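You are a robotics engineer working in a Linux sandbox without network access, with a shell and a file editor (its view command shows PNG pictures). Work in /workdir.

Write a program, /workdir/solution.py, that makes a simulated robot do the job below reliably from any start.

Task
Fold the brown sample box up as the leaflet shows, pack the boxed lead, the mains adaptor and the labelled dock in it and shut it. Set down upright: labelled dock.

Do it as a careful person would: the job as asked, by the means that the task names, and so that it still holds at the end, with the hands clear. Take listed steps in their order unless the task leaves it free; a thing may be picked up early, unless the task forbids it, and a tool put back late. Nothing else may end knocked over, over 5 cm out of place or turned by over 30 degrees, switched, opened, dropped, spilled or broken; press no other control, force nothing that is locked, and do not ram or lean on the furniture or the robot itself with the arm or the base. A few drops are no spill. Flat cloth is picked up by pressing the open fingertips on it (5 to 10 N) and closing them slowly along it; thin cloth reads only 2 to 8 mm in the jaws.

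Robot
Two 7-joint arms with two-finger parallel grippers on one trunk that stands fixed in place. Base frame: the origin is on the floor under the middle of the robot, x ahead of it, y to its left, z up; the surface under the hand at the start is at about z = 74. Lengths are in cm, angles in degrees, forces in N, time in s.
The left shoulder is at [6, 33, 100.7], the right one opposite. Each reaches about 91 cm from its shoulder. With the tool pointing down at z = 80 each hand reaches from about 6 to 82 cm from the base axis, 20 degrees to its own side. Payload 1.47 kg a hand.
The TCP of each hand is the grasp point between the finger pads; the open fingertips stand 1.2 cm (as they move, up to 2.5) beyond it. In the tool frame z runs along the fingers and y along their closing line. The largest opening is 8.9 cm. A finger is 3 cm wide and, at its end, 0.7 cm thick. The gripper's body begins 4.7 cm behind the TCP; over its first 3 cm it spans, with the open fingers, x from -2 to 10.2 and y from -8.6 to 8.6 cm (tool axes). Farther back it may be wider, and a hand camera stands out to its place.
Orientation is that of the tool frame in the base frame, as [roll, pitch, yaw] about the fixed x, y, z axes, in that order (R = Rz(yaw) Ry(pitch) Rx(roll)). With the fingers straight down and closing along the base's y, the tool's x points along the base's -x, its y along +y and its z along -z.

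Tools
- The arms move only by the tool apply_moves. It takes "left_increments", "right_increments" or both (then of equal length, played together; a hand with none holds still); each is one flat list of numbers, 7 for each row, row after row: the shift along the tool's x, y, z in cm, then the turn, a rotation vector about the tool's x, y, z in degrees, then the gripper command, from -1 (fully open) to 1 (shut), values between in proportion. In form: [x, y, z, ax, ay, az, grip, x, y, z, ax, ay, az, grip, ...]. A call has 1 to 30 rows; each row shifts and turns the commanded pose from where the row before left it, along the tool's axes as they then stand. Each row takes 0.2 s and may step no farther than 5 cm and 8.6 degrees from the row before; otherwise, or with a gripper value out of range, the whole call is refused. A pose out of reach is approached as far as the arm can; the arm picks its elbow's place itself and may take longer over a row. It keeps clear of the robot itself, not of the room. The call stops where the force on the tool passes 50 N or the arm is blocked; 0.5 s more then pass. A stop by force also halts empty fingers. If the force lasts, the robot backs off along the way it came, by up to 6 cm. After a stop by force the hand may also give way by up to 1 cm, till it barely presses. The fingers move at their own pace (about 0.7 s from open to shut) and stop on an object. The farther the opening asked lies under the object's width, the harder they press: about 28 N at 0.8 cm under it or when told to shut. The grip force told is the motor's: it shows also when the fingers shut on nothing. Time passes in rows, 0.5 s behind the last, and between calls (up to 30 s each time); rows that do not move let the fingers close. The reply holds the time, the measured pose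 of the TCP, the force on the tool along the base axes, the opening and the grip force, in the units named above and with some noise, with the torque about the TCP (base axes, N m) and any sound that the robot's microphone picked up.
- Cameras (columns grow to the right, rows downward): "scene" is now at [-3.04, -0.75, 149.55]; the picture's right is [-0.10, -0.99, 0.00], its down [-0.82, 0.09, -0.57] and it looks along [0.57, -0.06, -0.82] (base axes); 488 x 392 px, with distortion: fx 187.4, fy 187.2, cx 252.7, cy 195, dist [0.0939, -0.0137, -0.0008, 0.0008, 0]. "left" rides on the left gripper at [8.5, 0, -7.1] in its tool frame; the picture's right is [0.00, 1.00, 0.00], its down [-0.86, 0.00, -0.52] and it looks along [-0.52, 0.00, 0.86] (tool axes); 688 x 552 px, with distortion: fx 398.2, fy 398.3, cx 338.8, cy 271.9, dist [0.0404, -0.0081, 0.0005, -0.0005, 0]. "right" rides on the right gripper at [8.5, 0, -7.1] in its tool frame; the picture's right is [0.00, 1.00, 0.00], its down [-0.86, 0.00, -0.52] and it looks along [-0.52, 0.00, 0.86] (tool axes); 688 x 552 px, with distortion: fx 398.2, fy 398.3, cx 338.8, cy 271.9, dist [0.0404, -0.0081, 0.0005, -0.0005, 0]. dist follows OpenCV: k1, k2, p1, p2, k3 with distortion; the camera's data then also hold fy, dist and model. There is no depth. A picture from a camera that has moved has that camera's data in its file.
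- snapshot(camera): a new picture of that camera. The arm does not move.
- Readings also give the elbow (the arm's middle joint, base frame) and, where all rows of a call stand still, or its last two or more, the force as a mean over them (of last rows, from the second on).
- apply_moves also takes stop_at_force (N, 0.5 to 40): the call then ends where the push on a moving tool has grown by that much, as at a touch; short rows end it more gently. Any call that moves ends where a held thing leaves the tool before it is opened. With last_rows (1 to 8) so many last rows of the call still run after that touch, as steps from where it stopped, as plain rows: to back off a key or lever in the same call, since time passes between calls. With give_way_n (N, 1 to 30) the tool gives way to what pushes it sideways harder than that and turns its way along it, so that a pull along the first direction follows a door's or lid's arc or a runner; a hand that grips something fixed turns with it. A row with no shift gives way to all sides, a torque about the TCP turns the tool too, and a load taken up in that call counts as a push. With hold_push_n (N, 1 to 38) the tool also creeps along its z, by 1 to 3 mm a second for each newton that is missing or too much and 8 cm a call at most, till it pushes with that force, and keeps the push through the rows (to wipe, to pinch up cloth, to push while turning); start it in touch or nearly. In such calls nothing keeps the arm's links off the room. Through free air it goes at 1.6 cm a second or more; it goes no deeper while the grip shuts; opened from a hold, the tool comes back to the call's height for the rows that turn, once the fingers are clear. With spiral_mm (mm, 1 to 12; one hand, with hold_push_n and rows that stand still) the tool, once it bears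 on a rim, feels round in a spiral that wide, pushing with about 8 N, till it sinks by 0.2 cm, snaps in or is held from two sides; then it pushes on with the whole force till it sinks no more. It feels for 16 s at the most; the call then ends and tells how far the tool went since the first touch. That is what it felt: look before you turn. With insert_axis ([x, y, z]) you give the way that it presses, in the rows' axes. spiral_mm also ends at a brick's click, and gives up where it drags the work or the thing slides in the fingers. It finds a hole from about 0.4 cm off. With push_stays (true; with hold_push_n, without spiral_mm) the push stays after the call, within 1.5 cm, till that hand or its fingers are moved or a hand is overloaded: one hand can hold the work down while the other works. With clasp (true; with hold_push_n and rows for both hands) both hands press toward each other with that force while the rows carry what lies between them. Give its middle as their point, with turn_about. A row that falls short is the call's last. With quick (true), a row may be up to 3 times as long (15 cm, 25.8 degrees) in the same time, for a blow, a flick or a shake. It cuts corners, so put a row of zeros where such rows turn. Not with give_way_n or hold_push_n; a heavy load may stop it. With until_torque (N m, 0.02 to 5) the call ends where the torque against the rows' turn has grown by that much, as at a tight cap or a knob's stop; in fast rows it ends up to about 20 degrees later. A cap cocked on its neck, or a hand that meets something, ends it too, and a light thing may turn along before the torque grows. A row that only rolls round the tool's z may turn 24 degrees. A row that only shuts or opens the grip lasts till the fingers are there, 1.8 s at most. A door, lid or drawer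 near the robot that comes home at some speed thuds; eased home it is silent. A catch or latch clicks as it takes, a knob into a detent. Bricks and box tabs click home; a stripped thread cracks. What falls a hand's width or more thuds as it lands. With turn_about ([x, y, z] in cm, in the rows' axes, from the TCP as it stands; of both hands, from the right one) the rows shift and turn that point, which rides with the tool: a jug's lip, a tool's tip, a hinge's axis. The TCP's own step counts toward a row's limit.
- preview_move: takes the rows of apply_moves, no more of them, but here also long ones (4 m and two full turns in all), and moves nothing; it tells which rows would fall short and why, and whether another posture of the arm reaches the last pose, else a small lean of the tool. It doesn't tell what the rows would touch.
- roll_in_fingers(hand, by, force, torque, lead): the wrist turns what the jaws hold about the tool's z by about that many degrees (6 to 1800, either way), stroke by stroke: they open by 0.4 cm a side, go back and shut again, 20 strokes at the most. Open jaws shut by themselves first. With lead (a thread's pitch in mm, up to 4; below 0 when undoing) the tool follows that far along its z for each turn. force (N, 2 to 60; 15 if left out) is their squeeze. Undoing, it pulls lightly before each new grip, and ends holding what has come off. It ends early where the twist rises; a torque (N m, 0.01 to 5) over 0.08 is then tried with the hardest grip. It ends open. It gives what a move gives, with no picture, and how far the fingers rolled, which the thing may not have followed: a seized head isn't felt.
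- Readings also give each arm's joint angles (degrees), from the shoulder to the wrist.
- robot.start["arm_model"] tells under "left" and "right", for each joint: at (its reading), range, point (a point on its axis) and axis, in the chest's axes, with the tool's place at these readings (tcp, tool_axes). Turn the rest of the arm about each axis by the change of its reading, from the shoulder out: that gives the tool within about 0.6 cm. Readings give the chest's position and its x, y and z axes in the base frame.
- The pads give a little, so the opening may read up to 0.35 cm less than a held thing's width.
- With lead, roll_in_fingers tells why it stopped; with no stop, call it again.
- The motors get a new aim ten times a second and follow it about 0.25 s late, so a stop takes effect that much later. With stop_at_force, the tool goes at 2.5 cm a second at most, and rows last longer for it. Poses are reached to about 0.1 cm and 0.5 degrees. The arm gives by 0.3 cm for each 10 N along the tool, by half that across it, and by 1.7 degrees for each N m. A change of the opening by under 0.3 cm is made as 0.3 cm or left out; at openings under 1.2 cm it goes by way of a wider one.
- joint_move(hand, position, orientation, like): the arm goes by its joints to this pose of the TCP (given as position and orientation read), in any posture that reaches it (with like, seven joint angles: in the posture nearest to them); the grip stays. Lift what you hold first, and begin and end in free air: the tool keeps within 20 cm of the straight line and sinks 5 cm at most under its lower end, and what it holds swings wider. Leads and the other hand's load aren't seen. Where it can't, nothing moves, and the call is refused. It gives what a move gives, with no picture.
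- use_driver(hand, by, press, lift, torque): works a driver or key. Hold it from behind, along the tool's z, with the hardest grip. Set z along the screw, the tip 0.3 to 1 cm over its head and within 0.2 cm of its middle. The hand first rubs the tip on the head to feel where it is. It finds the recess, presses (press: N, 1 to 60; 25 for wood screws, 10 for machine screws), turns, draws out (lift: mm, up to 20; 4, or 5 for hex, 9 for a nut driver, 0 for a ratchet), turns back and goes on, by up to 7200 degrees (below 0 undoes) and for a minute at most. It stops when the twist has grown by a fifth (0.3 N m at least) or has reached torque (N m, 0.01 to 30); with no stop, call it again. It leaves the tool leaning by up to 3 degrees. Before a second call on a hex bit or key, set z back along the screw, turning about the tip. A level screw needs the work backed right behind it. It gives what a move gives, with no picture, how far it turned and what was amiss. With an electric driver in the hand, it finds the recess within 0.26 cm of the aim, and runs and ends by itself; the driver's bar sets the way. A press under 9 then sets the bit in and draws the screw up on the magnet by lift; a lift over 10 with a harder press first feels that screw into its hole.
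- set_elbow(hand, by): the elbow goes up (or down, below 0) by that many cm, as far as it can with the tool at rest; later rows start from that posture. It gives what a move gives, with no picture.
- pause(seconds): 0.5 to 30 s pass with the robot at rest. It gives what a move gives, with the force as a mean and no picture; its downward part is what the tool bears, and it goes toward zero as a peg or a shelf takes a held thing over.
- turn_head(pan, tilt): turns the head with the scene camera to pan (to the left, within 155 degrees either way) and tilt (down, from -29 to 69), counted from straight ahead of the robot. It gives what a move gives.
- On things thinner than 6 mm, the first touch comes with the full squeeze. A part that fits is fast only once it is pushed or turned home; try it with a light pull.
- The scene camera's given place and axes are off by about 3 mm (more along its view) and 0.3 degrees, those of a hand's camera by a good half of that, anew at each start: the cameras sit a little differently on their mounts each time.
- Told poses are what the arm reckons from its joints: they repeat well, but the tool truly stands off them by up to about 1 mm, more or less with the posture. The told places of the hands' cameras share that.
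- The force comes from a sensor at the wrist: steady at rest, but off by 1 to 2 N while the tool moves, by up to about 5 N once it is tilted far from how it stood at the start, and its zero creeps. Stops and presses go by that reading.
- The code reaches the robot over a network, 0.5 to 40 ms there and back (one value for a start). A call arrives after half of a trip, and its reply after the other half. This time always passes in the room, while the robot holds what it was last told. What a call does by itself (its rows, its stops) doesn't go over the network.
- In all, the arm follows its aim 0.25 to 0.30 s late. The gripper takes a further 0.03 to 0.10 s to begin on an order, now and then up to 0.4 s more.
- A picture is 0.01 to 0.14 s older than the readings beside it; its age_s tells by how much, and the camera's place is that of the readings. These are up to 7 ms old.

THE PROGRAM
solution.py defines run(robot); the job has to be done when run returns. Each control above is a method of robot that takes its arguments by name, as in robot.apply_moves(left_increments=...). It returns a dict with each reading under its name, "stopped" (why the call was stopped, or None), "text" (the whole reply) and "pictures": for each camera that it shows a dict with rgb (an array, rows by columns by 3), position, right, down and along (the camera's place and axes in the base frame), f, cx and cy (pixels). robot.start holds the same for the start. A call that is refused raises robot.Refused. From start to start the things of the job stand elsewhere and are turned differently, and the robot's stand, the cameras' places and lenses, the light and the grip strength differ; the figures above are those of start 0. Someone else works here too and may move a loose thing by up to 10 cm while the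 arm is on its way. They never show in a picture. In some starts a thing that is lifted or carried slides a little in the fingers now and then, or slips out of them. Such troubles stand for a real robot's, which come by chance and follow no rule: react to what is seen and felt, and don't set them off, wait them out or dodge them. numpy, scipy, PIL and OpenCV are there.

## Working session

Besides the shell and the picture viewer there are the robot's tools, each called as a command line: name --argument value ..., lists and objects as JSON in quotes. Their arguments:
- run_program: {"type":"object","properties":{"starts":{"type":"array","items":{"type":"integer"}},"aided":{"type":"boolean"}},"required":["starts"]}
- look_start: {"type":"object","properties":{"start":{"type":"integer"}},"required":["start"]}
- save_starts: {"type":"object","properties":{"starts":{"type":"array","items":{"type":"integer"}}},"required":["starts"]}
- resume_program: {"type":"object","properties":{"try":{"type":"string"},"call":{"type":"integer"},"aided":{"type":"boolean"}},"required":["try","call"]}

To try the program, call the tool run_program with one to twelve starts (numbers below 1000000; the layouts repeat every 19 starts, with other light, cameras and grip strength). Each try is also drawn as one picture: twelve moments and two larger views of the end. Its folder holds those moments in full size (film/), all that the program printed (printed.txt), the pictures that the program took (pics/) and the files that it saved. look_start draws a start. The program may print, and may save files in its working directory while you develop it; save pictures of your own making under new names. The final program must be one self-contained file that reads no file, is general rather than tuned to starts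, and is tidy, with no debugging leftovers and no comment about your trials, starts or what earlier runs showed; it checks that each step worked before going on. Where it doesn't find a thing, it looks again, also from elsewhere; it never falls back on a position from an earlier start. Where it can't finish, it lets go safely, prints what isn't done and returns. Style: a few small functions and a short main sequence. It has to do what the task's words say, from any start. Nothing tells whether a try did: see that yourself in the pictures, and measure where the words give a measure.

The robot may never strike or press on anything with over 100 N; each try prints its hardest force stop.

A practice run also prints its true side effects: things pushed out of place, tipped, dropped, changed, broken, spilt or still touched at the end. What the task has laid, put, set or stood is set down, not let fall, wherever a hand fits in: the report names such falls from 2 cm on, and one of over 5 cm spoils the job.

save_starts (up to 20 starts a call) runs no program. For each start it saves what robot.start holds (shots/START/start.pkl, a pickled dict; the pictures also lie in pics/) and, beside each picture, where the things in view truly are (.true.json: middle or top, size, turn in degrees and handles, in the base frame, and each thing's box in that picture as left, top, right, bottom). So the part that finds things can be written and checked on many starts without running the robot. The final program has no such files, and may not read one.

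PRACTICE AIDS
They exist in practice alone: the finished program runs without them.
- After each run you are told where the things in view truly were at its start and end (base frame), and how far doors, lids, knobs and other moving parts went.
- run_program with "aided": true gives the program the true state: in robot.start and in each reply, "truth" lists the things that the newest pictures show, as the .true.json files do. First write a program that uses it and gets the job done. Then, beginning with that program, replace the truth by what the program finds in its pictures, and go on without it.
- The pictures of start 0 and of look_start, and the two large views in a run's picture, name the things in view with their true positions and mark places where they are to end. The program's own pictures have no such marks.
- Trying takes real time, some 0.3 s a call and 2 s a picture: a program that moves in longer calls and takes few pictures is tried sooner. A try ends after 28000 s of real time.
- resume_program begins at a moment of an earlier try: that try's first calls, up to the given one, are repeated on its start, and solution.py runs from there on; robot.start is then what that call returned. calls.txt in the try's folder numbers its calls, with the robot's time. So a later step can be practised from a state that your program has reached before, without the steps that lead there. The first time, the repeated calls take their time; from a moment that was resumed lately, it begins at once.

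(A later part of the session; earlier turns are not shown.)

run_program --starts '[190,191,192,193,194,195,196,197,198]'

```text
start 190: the program ran to its end; ended at 1133 s after 499 calls; force stops 0; side effects: none; picture: runs/091_start190/film.png
truly, at the start (base frame, cm): brown sample box middle [54.1, 20.8, 74.1], turned 145.0 degrees; boxed lead middle [50.1, -39.2, 75.4], turned 157.0 degrees; brown sample box inside top [54.0, 20.7, 74.3], turned 145.0 degrees; mains adaptor middle [53.5, -31.8, 75.7], turned 152.0 degrees; labelled dock middle [57.1, -24.1, 76.8], turned 159.0 degrees; brown sample box back wall middle [47.3, 11.2, 74.1], turned to -0.0 degrees (shut 90.0, open 0.0); brown sample box lid middle [40.8, 1.9, 74.1], turned to 0.0 degrees (shut 90.0, open 0.0); brown sample box right back ear middle [35.9, 19.9, 74.1], turned to 0.0 degrees (shut 90.0, open 0.0); brown sample box lid flap middle [34.5, -6.9, 74.1], turned to -0.0 degrees (shut 90.0, open 0.0); brown sample box right lid wing middle [29.8, 9.2, 74.1], turned to 0.0 degrees (shut 90.0, open 0.0); brown sample box left lid wing middle [51.3, -6.0, 74.1], turned to 0.0 degrees (shut 90.0, open 0.0); yellow tray middle [53.5, -31.8, 74.6], turned 155.0 degrees; brown sample box right side middle [42.4, 29.1, 74.1], turned to 0.0 degrees (shut 90.0, open 0.0); brown sample box left back ear middle [59.3, 3.4, 74.1], turned to 0.0 degrees (shut 90.0, open 0.0); brown sample box left side middle [65.8, 12.6, 74.1], turned to 0.0 degrees (shut 90.0, open 0.0); brown sample box front wall middle [60.9, 30.5, 74.1], turned to -0.0 degrees (shut 90.0, open 0.0)
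truly, at the end (base frame, cm): yellow tray middle [53.6, -31.8, 74.6], turned 155.0 degrees; brown sample box wall top middle [43.3, 29.7, 80.4], turned to 93.4 degrees (shut 90.0, open 0.0); brown sample box front wall middle [43.3, 30.0, 77.3], turned to 89.6 degrees (shut 90.0, open 0.0); brown sample box inner wall middle [43.3, 29.4, 77.3], turned to 86.9 degrees (shut 90.0, open 0.0); brown sample box lid flap middle [43.3, 28.9, 77.1], turned to 84.6 degrees (shut 90.0, open 0.0); polishing cloth middle [84.4, -42.8, 76.2], its own corners [[84.2, -40.5, 74.3], [74.8, -43.6, 74.1], [86.6, -39.5, 79.1], [95.9, -44.1, 74.1]], 19% lying open; brown sample box lid middle [43.2, 20.6, 80.1], turned to 94.1 degrees (shut 90.0, open 0.0); brown sample box right side middle [32.0, 21.4, 77.3], turned to 89.7 degrees (shut 90.0, open 0.0); brown sample box right lid wing middle [32.5, 21.0, 77.7], turned to 90.8 degrees (shut 90.0, open 0.0)
truly, parts that move: brown sample box back wall turns from 90 (shut) to 0 (open) degrees: -0 at the start, -1.3 to 90.5 on the way, 88.1 at the end; brown sample box lid turns from 90 (shut) to 0 (open) degrees: 0 at the start, -2 to 94.1 on the way, 94.1 at the end; brown sample box right back ear turns from 90 (shut) to 0 (open) degrees: 0 at the start, -43.2 to 143.3 on the way, 89.5 at the end; brown sample box lid flap turns from 90 (shut) to 0 (open) degrees: -0 at the start, -0 to 112.1 on the way, 84.6 at the end; brown sample box right lid wing turns from 90 (shut) to 0 (open) degrees: 0 at the start, 0 to 154.6 on the way, 90.8 at the end; brown sample box left lid wing turns from 90 (shut) to 0 (open) degrees: 0 at the start, 0 to 155.9 on the way, 91.5 at the end; brown sample box right side turns from 90 (shut) to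 0 (open) degrees: 0 at the start, 0 to 150.8 on the way, 89.7 at the end; brown sample box left back ear turns from 90 (shut) to 0 (open) degrees: 0 at the start, -27.9 to 145.3 on the way, 89.5 at the end
The box is folded, packed and shut.

start 191: the program ran to its end; ended at 1119 s after 494 calls; force stops 0; side effects: none; picture: runs/091_start191/film.png
truly, at the start (base frame, cm): brown sample box middle [39.6, 22.0, 74.1], turned -161.0 degrees; boxed lead middle [55.9, -24.7, 75.4], turned -52.0 degrees; brown sample box inside top [39.6, 21.9, 74.3], turned -161.0 degrees; mains adaptor middle [49.2, -29.5, 75.7], turned -57.0 degrees; labelled dock middle [42.4, -34.5, 76.8], turned -50.0 degrees; yellow tray middle [49.2, -29.5, 74.6], turned -54.0 degrees; brown sample box back wall middle [43.4, 10.8, 74.1], turned to -0.0 degrees (shut 90.0, open 0.0); brown sample box left back ear middle [56.8, 16.1, 74.1], turned to 0.0 degrees (shut 90.0, open 0.0); brown sample box left side middle [53.1, 26.7, 74.1], turned to 0.0 degrees (shut 90.0, open 0.0); brown sample box right back ear middle [29.7, 6.7, 74.1], turned to 0.0 degrees (shut 90.0, open 0.0); brown sample box right side middle [26.0, 17.3, 74.1], turned to 0.0 degrees (shut 90.0, open 0.0); brown sample box lid middle [47.1, 0.2, 74.1], turned to 0.0 degrees (shut 90.0, open 0.0); brown sample box lid flap middle [50.7, -10.1, 74.1], turned to -0.0 degrees (shut 90.0, open 0.0); brown sample box front wall middle [35.7, 33.2, 74.1], turned to -0.0 degrees (shut 90.0, open 0.0); brown sample box left lid wing middle [59.7, 4.1, 74.1], turned to 0.0 degrees (shut 90.0, open 0.0); brown sample box wall top middle [34.5, 36.5, 74.1], turned to -0.0 degrees (shut 90.0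, open 0.0)
truly, at the end (base frame, cm): yellow tray middle [49.2, -29.5, 74.6], turned -54.0 degrees; brown sample box wall top middle [43.5, 29.3, 80.4], turned to 94.2 degrees (shut 90.0, open 0.0); brown sample box front wall middle [43.5, 29.6, 77.3], turned to 89.6 degrees (shut 90.0, open 0.0); polishing cloth middle [79.4, -42.8, 76.2], its own corners [[79.2, -40.5, 74.3], [69.8, -43.6, 74.1], [81.6, -39.5, 79.1], [90.9, -44.0, 74.1]], 19% lying open; brown sample box inner wall middle [43.5, 28.9, 77.3], turned to 86.1 degrees (shut 90.0, open 0.0); brown sample box lid flap middle [43.5, 28.5, 77.3], turned to 85.3 degrees (shut 90.0, open 0.0); brown sample box lid middle [43.3, 20.2, 80.2], turned to 93.5 degrees (shut 90.0, open 0.0); grey t-shirt middle [77.8, 56.6, 78.4], its own corners (two of the hem, then the upper outer ends) [[78.5, 47.3, 74.3], [75.9, 57.7, 74.2], [90.2, 48.6, 75.2], [71.8, 49.8, 74.1]], the middle of its top edge [80.9, 67.6, 74.4], 12% lying open
truly, parts that move: brown sample box back wall turns from 90 (shut) to 0 (open) degrees: -0 at the start, -6.6 to 90.4 on the way, 88.1 at the end; brown sample box left back ear turns from 90 (shut) to 0 (open) degrees: 0 at the start, -27.9 to 144 on the way, 89.5 at the end; brown sample box left side turns from 90 (shut) to 0 (open) degrees: 0 at the start, 0 to 147 on the way, 89.7 at the end; brown sample box right back ear turns from 90 (shut) to 0 (open) degrees: 0 at the start, -48.6 to 142.7 on the way, 89.5 at the end; brown sample box right side turns from 90 (shut) to 0 (open) degrees: 0 at the start, 0 to 152.2 on the way, 89.7 at the end; brown sample box lid turns from 90 (shut) to 0 (open) degrees: 0 at the start, -1.8 to 93.5 on the way, 93.5 at the end; brown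 sample box lid flap turns from 90 (shut) to 0 (open) degrees: -0 at the start, -0 to 116.4 on the way, 85.3 at the end; brown sample box front wall turns from 90 (shut) to 0 (open) degrees: -0 at the start, -0 to 90.4 on the way, 89.6 at the end
The box is folded, packed and shut.

start 192: the program ran to its end; ended at 1144 s after 498 calls; force stops 0; side effects: none; picture: runs/091_start192/film.png
truly, at the start (base frame, cm): brown sample box middle [49.3, 22.7, 74.1], turned 144.0 degrees; boxed lead middle [60.9, -31.2, 75.4], turned -94.0 degrees; brown sample box inside top [49.2, 22.6, 74.3], turned 144.0 degrees; mains adaptor middle [52.7, -30.3, 75.7], turned -99.0 degrees; labelled dock middle [44.3, -29.4, 76.8], turned -92.0 degrees; brown sample box back wall middle [42.2, 13.2, 74.1], turned to -0.0 degrees (shut 90.0, open 0.0); brown sample box right back ear middle [31.1, 22.1, 74.1], turned to 0.0 degrees (shut 90.0, open 0.0); yellow tray middle [52.7, -30.3, 74.6], turned -96.0 degrees; brown sample box left lid wing middle [45.9, -4.0, 74.1], turned to 0.0 degrees (shut 90.0, open 0.0); brown sample box right side middle [37.7, 31.2, 74.1], turned to 0.0 degrees (shut 90.0, open 0.0); brown sample box lid middle [35.5, 4.1, 74.1], turned to 0.0 degrees (shut 90.0, open 0.0); brown sample box left back ear middle [54.1, 5.1, 74.1], turned to 0.0 degrees (shut 90.0, open 0.0); brown sample box lid flap middle [29.1, -4.7, 74.1], turned to -0.0 degrees (shut 90.0, open 0.0); brown sample box left side middle [60.8, 14.2, 74.1], turned to 0.0 degrees (shut 90.0, open 0.0); brown sample box right lid wing middle [24.7, 11.6, 74.1], turned to 0.0 degrees (shut 90.0, open 0.0); brown sample box front wall middle [56.3, 32.2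, 74.1], turned to -0.0 degrees (shut 90.0, open 0.0)
truly, at the end (base frame, cm): yellow tray middle [52.7, -30.3, 74.6], turned -96.0 degrees; brown sample box wall top middle [43.4, 29.5, 80.4], turned to 93.7 degrees (shut 90.0, open 0.0); brown sample box front wall middle [43.5, 29.8, 77.3], turned to 89.6 degrees (shut 90.0, open 0.0); brown sample box inner wall middle [43.4, 29.1, 77.3], turned to 86.4 degrees (shut 90.0, open 0.0); polishing cloth middle [79.4, -42.8, 76.2], its own corners [[79.2, -40.5, 74.3], [69.8, -43.6, 74.1], [81.6, -39.5, 79.1], [90.9, -44.0, 74.1]], 19% lying open; brown sample box lid flap middle [43.4, 28.7, 77.3], turned to 85.5 degrees (shut 90.0, open 0.0); brown sample box lid middle [43.3, 20.4, 80.2], turned to 93.5 degrees (shut 90.0, open 0.0); grey t-shirt middle [77.8, 56.6, 78.4], its own corners (two of the hem, then the upper outer ends) [[78.5, 47.3, 74.3], [75.9, 57.7, 74.2], [90.2, 48.6, 75.2], [71.8, 49.8, 74.1]], the middle of its top edge [80.9, 67.6, 74.4], 12% lying open; brown sample box right lid wing middle [32.6, 20.9, 77.8], turned to 90.6 degrees (shut 90.0, open 0.0); brown sample box right side middle [32.1, 21.3, 77.3], turned to 89.7 degrees (shut 90.0, open 0.0)
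truly, parts that move: brown sample box back wall turns from 90 (shut) to 0 (open) degrees: -0 at the start, -0.4 to 90.5 on the way, 88.1 at the end; brown sample box right back ear turns from 90 (shut) to 0 (open) degrees: 0 at the start, -52.9 to 142.7 on the way, 89.5 at the end; brown sample box left lid wing turns from 90 (shut) to 0 (open) degrees: 0 at the start, 0 to 156.1 on the way, 91.3 at the end; brown sample box right side turns from 90 (shut) to 0 (open) degrees: 0 at the start, 0 to 153.4 on the way, 89.7 at the end; brown sample box lid turns from 90 (shut) to 0 (open) degrees: 0 at the start, -1.9 to 93.6 on the way, 93.5 at the end; brown sample box left back ear turns from 90 (shut) to 0 (open) degrees: 0 at the start, -27.9 to 143.4 on the way, 89.5 at the end; brown sample box lid flap turns from 90 (shut) to 0 (open) degrees: -0 at the start, -0 to 117.3 on the way, 85.5 at the end; brown sample box left side turns from 90 (shut) to 0 (open) degrees: 0 at the start, 0 to 147.1 on the way, 89.7 at the end
The box is folded, packed and shut.

start 193: the program ran to its end; ended at 1111 s after 493 calls; force stops 0; side effects: none; picture: runs/091_start193/film.png
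truly, at the start (base frame, cm): brown sample box middle [47.6, 16.8, 74.1], turned -151.0 degrees; boxed lead middle [41.6, -42.3, 75.4], turned 121.0 degrees; brown sample box inside top [47.7, 16.6, 74.3], turned -151.0 degrees; mains adaptor middle [48.8, -38.3, 75.7], turned 116.0 degrees; labelled dock middle [56.3, -34.3, 76.8], turned 123.0 degrees; brown sample box right back ear middle [40.5, 0.0, 74.1], turned to 0.0 degrees (shut 90.0, open 0.0); brown sample box back wall middle [53.3, 6.4, 74.1], turned to -0.0 degrees (shut 90.0, open 0.0); brown sample box right side middle [35.0, 9.9, 74.1], turned to 0.0 degrees (shut 90.0, open 0.0); brown sample box right lid wing middle [47.5, -10.1, 74.1], turned to 0.0 degrees (shut 90.0, open 0.0); brown sample box lid middle [58.8, -3.4, 74.1], turned to 0.0 degrees (shut 90.0, open 0.0); yellow tray middle [48.8, -38.3, 74.6], turned 119.0 degrees; brown sample box left back ear middle [65.5, 13.9, 74.1], turned to 0.0 degrees (shut 90.0, open 0.0); brown sample box right front ear middle [29.6, 19.7, 74.1], turned to -0.0 degrees (shut 90.0, open 0.0); brown sample box front wall middle [41.8, 27.1, 74.1], turned to -0.0 degrees (shut 90.0, open 0.0); brown sample box left side middle [60.1, 23.7, 74.1], turned to 0.0 degrees (shut 90.0, open 0.0); brown sample box left lid wing middle [70.5, 2.6, 74.1], turned to 0.0 degrees (shut 90.0, open 0.0)
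truly, at the end (base frame, cm): yellow tray middle [48.8, -38.4, 74.6], turned 118.0 degrees; brown sample box wall top middle [43.7, 29.0, 80.4], turned to 93.2 degrees (shut 90.0, open 0.0); brown sample box front wall middle [43.7, 29.4, 77.3], turned to 89.6 degrees (shut 90.0, open 0.0); brown sample box inner wall middle [43.7, 28.7, 77.3], turned to 87.1 degrees (shut 90.0, open 0.0); brown sample box lid flap middle [43.7, 28.3, 77.2], turned to 84.9 degrees (shut 90.0, open 0.0); polishing cloth middle [84.4, -47.8, 76.2], its own corners [[84.2, -45.5, 74.3], [74.8, -48.6, 74.1], [86.6, -44.5, 79.1], [95.9, -49.1, 74.1]], 19% lying open; brown sample box lid middle [43.7, 20.0, 80.2], turned to 93.9 degrees (shut 90.0, open 0.0)
truly, parts that move: brown sample box right back ear turns from 90 (shut) to 0 (open) degrees: 0 at the start, -29.7 to 142.2 on the way, 89.5 at the end; brown sample box back wall turns from 90 (shut) to 0 (open) degrees: -0 at the start, -0.4 to 90.5 on the way, 88.1 at the end; brown sample box right side turns from 90 (shut) to 0 (open) degrees: 0 at the start, 0 to 147.6 on the way, 89.6 at the end; brown sample box right lid wing turns from 90 (shut) to 0 (open) degrees: 0 at the start, 0 to 152.2 on the way, 89.3 at the end; brown sample box lid turns from 90 (shut) to 0 (open) degrees: 0 at the start, -1.9 to 93.9 on the way, 93.9 at the end; brown sample box left back ear turns from 90 (shut) to 0 (open) degrees: 0 at the start, -27.9 to 141.5 on the way, 89.4 at the end; brown sample box right front ear turns from 90 (shut) to 0 (open) degrees: -0 at the start, -29.8 to 142.3 on the way, 89.6 at the end; brown sample box front wall turns from 90 (shut) to 0 (open) degrees: -0 at the start, -0 to 90.9 on the way, 89.6 at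 the end
The box is folded, packed and shut.

start 194: the program ran to its end; ended at 1126 s after 494 calls; force stops 0; side effects: none; picture: runs/091_start194/film.png
truly, at the start (base frame, cm): brown sample box middle [47.7, 21.6, 74.1], turned -176.0 degrees; boxed lead middle [46.5, -40.1, 75.4], turned -144.0 degrees; brown sample box inside top [47.7, 21.5, 74.3], turned -176.0 degrees; mains adaptor middle [41.9, -33.3, 75.7], turned -149.0 degrees; labelled dock middle [37.1, -26.3, 76.8], turned -142.0 degrees; yellow tray middle [41.9, -33.3, 74.6], turned -146.0 degrees; brown sample box back wall middle [48.5, 9.8, 74.1], turned to -0.0 degrees (shut 90.0, open 0.0); brown sample box lid middle [49.3, -1.4, 74.1], turned to 0.0 degrees (shut 90.0, open 0.0); brown sample box right lid wing middle [36.2, -2.8, 74.1], turned to 0.0 degrees (shut 90.0, open 0.0); brown sample box right back ear middle [34.2, 9.4, 74.1], turned to 0.0 degrees (shut 90.0, open 0.0); brown sample box lid flap middle [50.1, -12.3, 74.1], turned to -0.0 degrees (shut 90.0, open 0.0); brown sample box left lid wing middle [62.5, -0.9, 74.1], turned to 0.0 degrees (shut 90.0, open 0.0); brown sample box left back ear middle [62.8, 11.4, 74.1], turned to 0.0 degrees (shut 90.0, open 0.0); brown sample box right side middle [33.4, 20.6, 74.1], turned to 0.0 degrees (shut 90.0, open 0.0); brown sample box left side middle [62.0, 22.6, 74.1], turned to 0.0 degrees (shut 90.0, open 0.0); box leaflet middle [77.3, 12.2, 87.3], turned -90.0 degrees
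truly, at the end (base frame, cm): yellow tray middle [41.9, -33.3, 74.6], turned -146.0 degrees; polishing cloth middle [74.4, -42.8, 76.2], its own corners [[74.2, -40.4, 74.3], [64.8, -43.6, 74.1], [76.6, -39.5, 79.1], [85.9, -44.0, 74.1]], 19% lying open; brown sample box wall top middle [43.3, 28.9, 80.4], turned to 94.0 degrees (shut 90.0, open 0.0); brown sample box front wall middle [43.3, 29.2, 77.3], turned to 89.6 degrees (shut 90.0, open 0.0); brown sample box inner wall middle [43.3, 28.6, 77.3], turned to 86.4 degrees (shut 90.0, open 0.0); brown sample box lid flap middle [43.3, 28.1, 77.1], turned to 84.5 degrees (shut 90.0, open 0.0); grey t-shirt middle [72.7, 56.7, 78.4], its own corners (two of the hem, then the upper outer ends) [[73.5, 47.3, 74.3], [70.9, 57.7, 74.2], [85.2, 48.6, 75.2], [66.8, 49.9, 74.1]], the middle of its top edge [75.9, 67.6, 74.4], 12% lying open; brown sample box lid middle [43.3, 19.8, 80.1], turned to 94.2 degrees (shut 90.0, open 0.0)
truly, parts that move: brown sample box back wall turns from 90 (shut) to 0 (open) degrees: -0 at the start, -0.9 to 90.4 on the way, 88.1 at the end; brown sample box lid turns from 90 (shut) to 0 (open) degrees: 0 at the start, -1.3 to 94.2 on the way, 94.2 at the end; brown sample box right lid wing turns from 90 (shut) to 0 (open) degrees: 0 at the start, 0 to 154.5 on the way, 90.5 at the end; brown sample box right back ear turns from 90 (shut) to 0 (open) degrees: 0 at the start, -46.6 to 144.6 on the way, 89.5 at the end; brown sample box lid flap turns from 90 (shut) to 0 (open) degrees: -0 at the start, -0 to 110.3 on the way, 84.5 at the end; brown sample box left lid wing turns from 90 (shut) to 0 (open) degrees: 0 at the start, 0 to 154.7 on the way, 90.6 at the end; brown sample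 box left back ear turns from 90 (shut) to 0 (open) degrees: 0 at the start, -34.7 to 144.8 on the way, 89.5 at the end; brown sample box right side turns from 90 (shut) to 0 (open) degrees: 0 at the start, 0 to 151.6 on the way, 89.7 at the end
The box is folded, packed and shut.

start 195: the program ran to its end; ended at 1144 s after 501 calls; force stops 0; side effects: none; picture: runs/091_start195/film.png
truly, at the start (base frame, cm): brown sample box middle [42.7, 27.2, 74.1], turned 170.0 degrees; boxed lead middle [48.0, -22.6, 75.4], turned -30.0 degrees; brown sample box inside top [42.7, 27.1, 74.3], turned 170.0 degrees; mains adaptor middle [43.7, -29.6, 75.7], turned -35.0 degrees; labelled dock middle [39.2, -36.8, 76.8], turned -28.0 degrees; brown sample box back wall middle [40.8, 15.6, 74.1], turned to -0.0 degrees (shut 90.0, open 0.0); yellow tray middle [43.7, -29.6, 74.6], turned -32.0 degrees; brown sample box left back ear middle [55.0, 13.8, 74.1], turned to 0.0 degrees (shut 90.0, open 0.0); brown sample box lid middle [38.9, 4.4, 74.1], turned to 0.0 degrees (shut 90.0, open 0.0); brown sample box left side middle [56.9, 24.9, 74.1], turned to 0.0 degrees (shut 90.0, open 0.0); brown sample box right back ear middle [26.8, 18.5, 74.1], turned to 0.0 degrees (shut 90.0, open 0.0); brown sample box right side middle [28.6, 29.6, 74.1], turned to 0.0 degrees (shut 90.0, open 0.0); brown sample box left lid wing middle [51.8, 1.9, 74.1], turned to 0.0 degrees (shut 90.0, open 0.0); brown sample box lid flap middle [37.1, -6.3, 74.1], turned to -0.0 degrees (shut 90.0, open 0.0); brown sample box right lid wing middle [25.9, 6.2, 74.1], turned to 0.0 degrees (shut 90.0, open 0.0); brown sample box front wall middle [44.7, 38.9,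 74.1], turned to -0.0 degrees (shut 90.0, open 0.0)
truly, at the end (base frame, cm): yellow tray middle [43.7, -29.6, 74.6], turned -32.0 degrees; polishing cloth middle [74.4, -37.8, 76.2], its own corners [[74.2, -35.5, 74.3], [64.8, -38.6, 74.1], [76.6, -34.5, 79.1], [85.9, -39.0, 74.1]], 19% lying open; brown sample box wall top middle [43.5, 29.3, 80.4], turned to 93.6 degrees (shut 90.0, open 0.0); brown sample box front wall middle [43.5, 29.7, 77.3], turned to 89.6 degrees (shut 90.0, open 0.0); brown sample box inner wall middle [43.5, 29.0, 77.3], turned to 86.7 degrees (shut 90.0, open 0.0); brown sample box lid flap middle [43.5, 28.6, 77.1], turned to 84.7 degrees (shut 90.0, open 0.0); grey t-shirt middle [72.8, 61.6, 78.4], its own corners (two of the hem, then the upper outer ends) [[73.5, 52.3, 74.3], [70.9, 62.7, 74.2], [85.2, 53.6, 75.2], [66.8, 54.8, 74.1]], the middle of its top edge [75.9, 72.6, 74.4], 12% lying open; brown sample box lid middle [43.5, 20.3, 80.1], turned to 94.1 degrees (shut 90.0, open 0.0)
truly, parts that move: brown sample box back wall turns from 90 (shut) to 0 (open) degrees: -0 at the start, -0.9 to 90.4 on the way, 88.1 at the end; brown sample box left back ear turns from 90 (shut) to 0 (open) degrees: 0 at the start, -28.5 to 141.1 on the way, 89.5 at the end; brown sample box lid turns from 90 (shut) to 0 (open) degrees: 0 at the start, -1.3 to 94.1 on the way, 94.1 at the end; brown sample box left side turns from 90 (shut) to 0 (open) degrees: 0 at the start, 0 to 147.3 on the way, 89.7 at the end; brown sample box right back ear turns from 90 (shut) to 0 (open) degrees: 0 at the start, -32.6 to 144.5 on the way, 89.5 at the end; brown sample box right side turns from 90 (shut) to 0 (open) degrees: 0 at the start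, 0 to 148.2 on the way, 89.7 at the end; brown sample box left lid wing turns from 90 (shut) to 0 (open) degrees: 0 at the start, 0 to 155.8 on the way, 91.1 at the end; brown sample box lid flap turns from 90 (shut) to 0 (open) degrees: -0 at the start, -0 to 111.4 on the way, 84.7 at the end
The box is folded, packed and shut.

start 196: the program ran to its end; ended at 30 s after 15 calls; force stops 0; side effects: none; picture: runs/091_start196/film.png
truly, at the start (base frame, cm): brown sample box middle [48.8, 29.2, 74.2], turned -31.0 degrees; boxed lead middle [55.9, -33.7, 75.4], turned -156.0 degrees; brown sample box inside top [48.9, 29.4, 74.3], turned -31.0 degrees; mains adaptor middle [52.8, -26.1, 75.7], turned -161.0 degrees; labelled dock middle [49.5, -18.3, 76.8], turned -154.0 degrees; yellow tray middle [52.8, -26.1, 74.6], turned -158.0 degrees; polishing cloth middle [74.4, -37.8, 76.2], its own corners [[74.2, -35.5, 74.3], [64.8, -38.6, 74.1], [76.6, -34.5, 79.1], [85.9, -39.0, 74.1]], 19% lying open; brown sample box front wall middle [42.7, 19.2, 74.2], turned to 0.0 degrees (shut 90.0, open 0.0); brown sample box wall top middle [40.8, 16.2, 74.2], turned to -0.0 degrees (shut 90.0, open 0.0); brown sample box inner wall middle [39.1, 13.3, 74.2], turned to -0.0 degrees (shut 90.0, open 0.0); brown sample box left front ear middle [30.8, 27.1, 74.2], turned to 0.0 degrees (shut 90.0, open 0.0); brown sample box left side middle [36.6, 36.7, 74.2], turned to 0.0 degrees (shut 90.0, open 0.0); brown sample box right front ear middle [55.2, 12.2, 74.2], turned to 0.0 degrees (shut 90.0, open 0.0); brown sample box right side middle [61.1, 21.8, 74.2], turned to -0.0 degrees (shut 90.0, open 0.0); box leaflet middle [79.5, 5.5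, 87.3], turned -102.0 degrees; brown sample box back wall middle [55.0, 39.3, 74.2], turned to 0.6 degrees (shut 90.0, open 0.0)
truly, at the end (base frame, cm): brown sample box middle [47.6, 27.4, 74.2], turned -31.0 degrees; boxed lead middle [55.9, -33.7, 75.4], turned -156.0 degrees; brown sample box inside top [47.7, 27.6, 74.3], turned -31.0 degrees; mains adaptor middle [52.8, -26.1, 75.7], turned -161.0 degrees; labelled dock middle [49.5, -18.3, 76.8], turned -154.0 degrees; yellow tray middle [52.8, -26.1, 74.6], turned -158.0 degrees; brown sample box left lid wing middle [48.7, 54.3, 74.4], turned to -0.0 degrees (shut 90.0, open 0.0); brown sample box left back ear middle [41.3, 44.5, 74.2], turned to 0.0 degrees (shut 90.0, open 0.0); polishing cloth middle [74.4, -37.8, 76.2], its own corners [[74.2, -35.5, 74.3], [64.8, -38.6, 74.1], [76.6, -34.5, 79.1], [85.9, -39.0, 74.1]], 19% lying open; brown sample box lid middle [59.7, 47.1, 74.4], turned to 0.8 degrees (shut 90.0, open 0.0); brown sample box left side middle [35.4, 34.9, 74.2], turned to 0.0 degrees (shut 90.0, open 0.0); brown sample box back wall middle [53.8, 37.5, 74.2], turned to 0.7 degrees (shut 90.0, open 0.0); brown sample box lid flap middle [65.4, 56.4, 74.7], turned to -0.9 degrees (shut 90.0, open 0.0); grey t-shirt middle [72.4, 61.0, 78.3], its own corners (two of the hem, then the upper outer ends) [[72.3, 50.5, 74.3], [70.9, 62.3, 74.2], [85.5, 53.8, 75.2], [66.0, 53.2, 74.1]], the middle of its top edge [75.9, 72.6, 74.4], 13% lying open; brown sample box left front ear middle [29.6, 25.2, 74.2], turned to 0.1 degrees (shut 90.0, open 0.0)
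truly, parts that move: brown sample box front wall turns from 90 (shut) to 0 (open) degrees: 0 at the start, 0 to 0 on the way, -0 at the end; brown sample box wall top turns from 90 (shut) to 0 (open) degrees: -0 at the start, -0 to 0.1 on the way, 0.1 at the end; brown sample box inner wall turns from 90 (shut) to 0 (open) degrees: -0 at the start, -0 to -0 on the way, -0 at the end; brown sample box left front ear turns from 90 (shut) to 0 (open) degrees: 0 at the start, 0 to 0.1 on the way, 0.1 at the end; brown sample box left side turns from 90 (shut) to 0 (open) degrees: 0 at the start, 0 to 0 on the way, 0 at the end; brown sample box right front ear turns from 90 (shut) to 0 (open) degrees: 0 at the start, 0 to 0.1 on the way, 0.1 at the end; brown sample box right side turns from 90 (shut) to 0 (open) degrees: -0 at the start, -0 to -0 on the way, 0 at the end; brown sample box back wall turns from 90 (shut) to 0 (open) degrees: 0.6 at the start, 0.6 to 0.7 on the way, 0.7 at the end
Not done: finding the blank, folding the sides, folding the ears, folding the front wall, folding the back wall, bending the flap and the wings, packing, shutting the lid (a cloth is caught on the card and does not slide off it).

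start 197: the program ran to its end; ended at 1105 s after 493 calls; force stops 0; side effects: none; picture: runs/091_start197/film.png
truly, at the start (base frame, cm): brown sample box middle [53.5, 25.0, 74.1], turned 178.0 degrees; boxed lead middle [59.9, -33.2, 75.4], turned -141.0 degrees; brown sample box inside top [53.4, 24.8, 74.3], turned 178.0 degrees; mains adaptor middle [55.0, -26.6, 75.7], turned -146.0 degrees; labelled dock middle [49.9, -19.8, 76.8], turned -139.0 degrees; brown sample box right back ear middle [38.8, 14.1, 74.1], turned to 0.0 degrees (shut 90.0, open 0.0); brown sample box right lid wing middle [39.7, 1.8, 74.1], turned to 0.0 degrees (shut 90.0, open 0.0); brown sample box right side middle [39.1, 25.4, 74.1], turned to 0.0 degrees (shut 90.0, open 0.0); yellow tray middle [55.0, -26.6, 74.6], turned -143.0 degrees; brown sample box lid flap middle [52.5, -9.0, 74.1], turned to -0.0 degrees (shut 90.0, open 0.0); brown sample box back wall middle [53.1, 13.2, 74.1], turned to -0.0 degrees (shut 90.0, open 0.0); brown sample box lid middle [52.8, 1.9, 74.1], turned to 0.0 degrees (shut 90.0, open 0.0); brown sample box right front ear middle [39.5, 36.6, 74.1], turned to -0.0 degrees (shut 90.0, open 0.0); brown sample box front wall middle [53.8, 36.8, 74.1], turned to -0.0 degrees (shut 90.0, open 0.0); brown sample box left back ear middle [67.4, 13.3, 74.1], turned to 0.0 degrees (shut 90.0, open 0.0); brown sample box left lid wing middle [65.9, 1.1, 74.1], turned to 0.0 degrees (shut 90.0, open 0.0)
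truly, at the end (base frame, cm): yellow tray middle [55.0, -26.6, 74.6], turned -143.0 degrees; brown sample box wall top middle [43.8, 29.4, 80.4], turned to 93.2 degrees (shut 90.0, open 0.0); brown sample box front wall middle [43.8, 29.7, 77.3], turned to 89.6 degrees (shut 90.0, open 0.0); brown sample box inner wall middle [43.8, 29.0, 77.3], turned to 87.2 degrees (shut 90.0, open 0.0); brown sample box lid flap middle [43.8, 28.6, 77.3], turned to 85.3 degrees (shut 90.0, open 0.0); polishing cloth middle [84.4, -37.8, 76.2], its own corners [[84.2, -35.5, 74.3], [74.8, -38.6, 74.1], [86.6, -34.5, 79.1], [95.9, -39.1, 74.1]], 19% lying open; brown sample box lid middle [43.8, 20.3, 80.2], turned to 93.5 degrees (shut 90.0, open 0.0)
truly, parts that move: brown sample box right back ear turns from 90 (shut) to 0 (open) degrees: 0 at the start, -29.9 to 144.4 on the way, 89.5 at the end; brown sample box right lid wing turns from 90 (shut) to 0 (open) degrees: 0 at the start, 0 to 151.6 on the way, 89 at the end; brown sample box right side turns from 90 (shut) to 0 (open) degrees: 0 at the start, 0 to 147.6 on the way, 89.6 at the end; brown sample box lid flap turns from 90 (shut) to 0 (open) degrees: -0 at the start, -0 to 114.9 on the way, 85.3 at the end; brown sample box back wall turns from 90 (shut) to 0 (open) degrees: -0 at the start, -6.2 to 90.4 on the way, 88.1 at the end; brown sample box lid turns from 90 (shut) to 0 (open) degrees: 0 at the start, -1.4 to 93.6 on the way, 93.5 at the end; brown sample box right front ear turns from 90 (shut) to 0 (open) degrees: -0 at the start, -30 to 145 on the way, 89.6 at the end; brown sample box front wall turns from 90 (shut) to 0 (open) degrees: -0 at the start, -0 to 90.9 on the way, 89.6 at the end
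Not yet: stopped in row 30 (right hand): the held thing left the tool; the commanded pose is now the measured one
The box is folded, packed and shut.

start 198: the program ran to its end; ended at 1163 s after 514 calls; force stops 0; side effects: none; picture: runs/091_start198/film.png
truly, at the start (base frame, cm): brown sample box middle [35.4, 20.0, 74.1], turned 178.0 degrees; boxed lead middle [29.3, -26.8, 75.4], turned 2.0 degrees; brown sample box inside top [35.4, 19.8, 74.3], turned 178.0 degrees; mains adaptor middle [29.3, -35.0, 75.7], turned -3.0 degrees; labelled dock middle [29.2, -43.5, 76.8], turned 4.0 degrees; yellow tray middle [29.3, -35.0, 74.6], turned 0.0 degrees; brown sample box left back ear middle [49.4, 8.3, 74.1], turned to 0.0 degrees (shut 90.0, open 0.0); brown sample box lid flap middle [34.5, -14.0, 74.1], turned to -0.0 degrees (shut 90.0, open 0.0); brown sample box left lid wing middle [47.9, -3.9, 74.1], turned to 0.0 degrees (shut 90.0, open 0.0); brown sample box back wall middle [35.1, 8.2, 74.1], turned to -0.0 degrees (shut 90.0, open 0.0); brown sample box lid middle [34.8, -3.1, 74.1], turned to 0.0 degrees (shut 90.0, open 0.0); brown sample box left side middle [49.7, 19.6, 74.1], turned to 0.0 degrees (shut 90.0, open 0.0); brown sample box right back ear middle [20.8, 9.1, 74.1], turned to 0.0 degrees (shut 90.0, open 0.0); brown sample box left front ear middle [50.0, 30.9, 74.1], turned to -0.0 degrees (shut 90.0, open 0.0); brown sample box right lid wing middle [21.6, -3.2, 74.1], turned to 0.0 degrees (shut 90.0, open 0.0); brown sample box front wall middle [35.7, 31.8, 74.1], turned to -0.0 degrees (shut 90.0, open 0.0)
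truly, at the end (base frame, cm): polishing cloth middle [74.4, -42.8, 76.2], its own corners [[74.2, -40.5, 74.3], [64.8, -43.6, 74.1], [76.6, -39.5, 79.1], [85.9, -44.0, 74.1]], 19% lying open; brown sample box wall top middle [43.3, 29.5, 80.4], turned to 94.0 degrees (shut 90.0, open 0.0); yellow tray middle [29.3, -35.0, 74.6], turned 0.0 degrees; brown sample box front wall middle [43.3, 29.8, 77.3], turned to 89.6 degrees (shut 90.0, open 0.0); brown sample box inner wall middle [43.2, 29.2, 77.3], turned to 86.3 degrees (shut 90.0, open 0.0); brown sample box lid flap middle [43.2, 28.7, 77.1], turned to 84.5 degrees (shut 90.0, open 0.0); grey t-shirt middle [72.8, 56.6, 78.4], its own corners (two of the hem, then the upper outer ends) [[73.5, 47.3, 74.3], [70.9, 57.7, 74.2], [85.2, 48.6, 75.2], [66.8, 49.8, 74.1]], the middle of its top edge [75.9, 67.6, 74.4], 12% lying open; box leaflet middle [81.8, -4.2, 87.3], turned -74.0 degrees; brown sample box lid middle [43.1, 20.5, 80.1], turned to 94.2 degrees (shut 90.0, open 0.0); brown sample box right side middle [32.0, 21.3, 77.3], turned to 89.7 degrees (shut 90.0, open 0.0)
truly, parts that move: brown sample box left back ear turns from 90 (shut) to 0 (open) degrees: 0 at the start, -27.9 to 142.8 on the way, 89.5 at the end; brown sample box lid flap turns from 90 (shut) to 0 (open) degrees: -0 at the start, -0 to 112.6 on the way, 84.5 at the end; brown sample box left lid wing turns from 90 (shut) to 0 (open) degrees: 0 at the start, 0 to 154.2 on the way, 90.5 at the end; brown sample box back wall turns from 90 (shut) to 0 (open) degrees: -0 at the start, -5.1 to 90.4 on the way, 88.1 at the end; brown sample box lid turns from 90 (shut) to 0 (open) degrees: 0 at the start, -1.3 to 94.2 on the way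, 94.2 at the end; brown sample box left side turns from 90 (shut) to 0 (open) degrees: 0 at the start, 0 to 147 on the way, 89.7 at the end; brown sample box right back ear turns from 90 (shut) to 0 (open) degrees: 0 at the start, -52.6 to 144.8 on the way, 89.5 at the end; brown sample box left front ear turns from 90 (shut) to 0 (open) degrees: -0 at the start, -27.9 to 145.1 on the way, 89.6 at the end
Not yet: stopped in row 8 (right hand): the held thing left the tool; the commanded pose is now the measured one
The box is folded, packed and shut.
```

```bash
cd /workdir && ls runs | tail -25 && cmp solution.py final_091.py && echo same && wc -l solution.py
```

```text
088_start155
088_start156
088_start157
088_start158
088_start159
088_start160
089_start124
089_start125
089_start143
089_start144
089_start155
090_start124
090_start143
090_start144
090_start150
090_start160
091_start190
091_start191
091_start192
091_start193
091_start194
091_start195
091_start196
091_start197
091_start198
same
1240 solution.py
```

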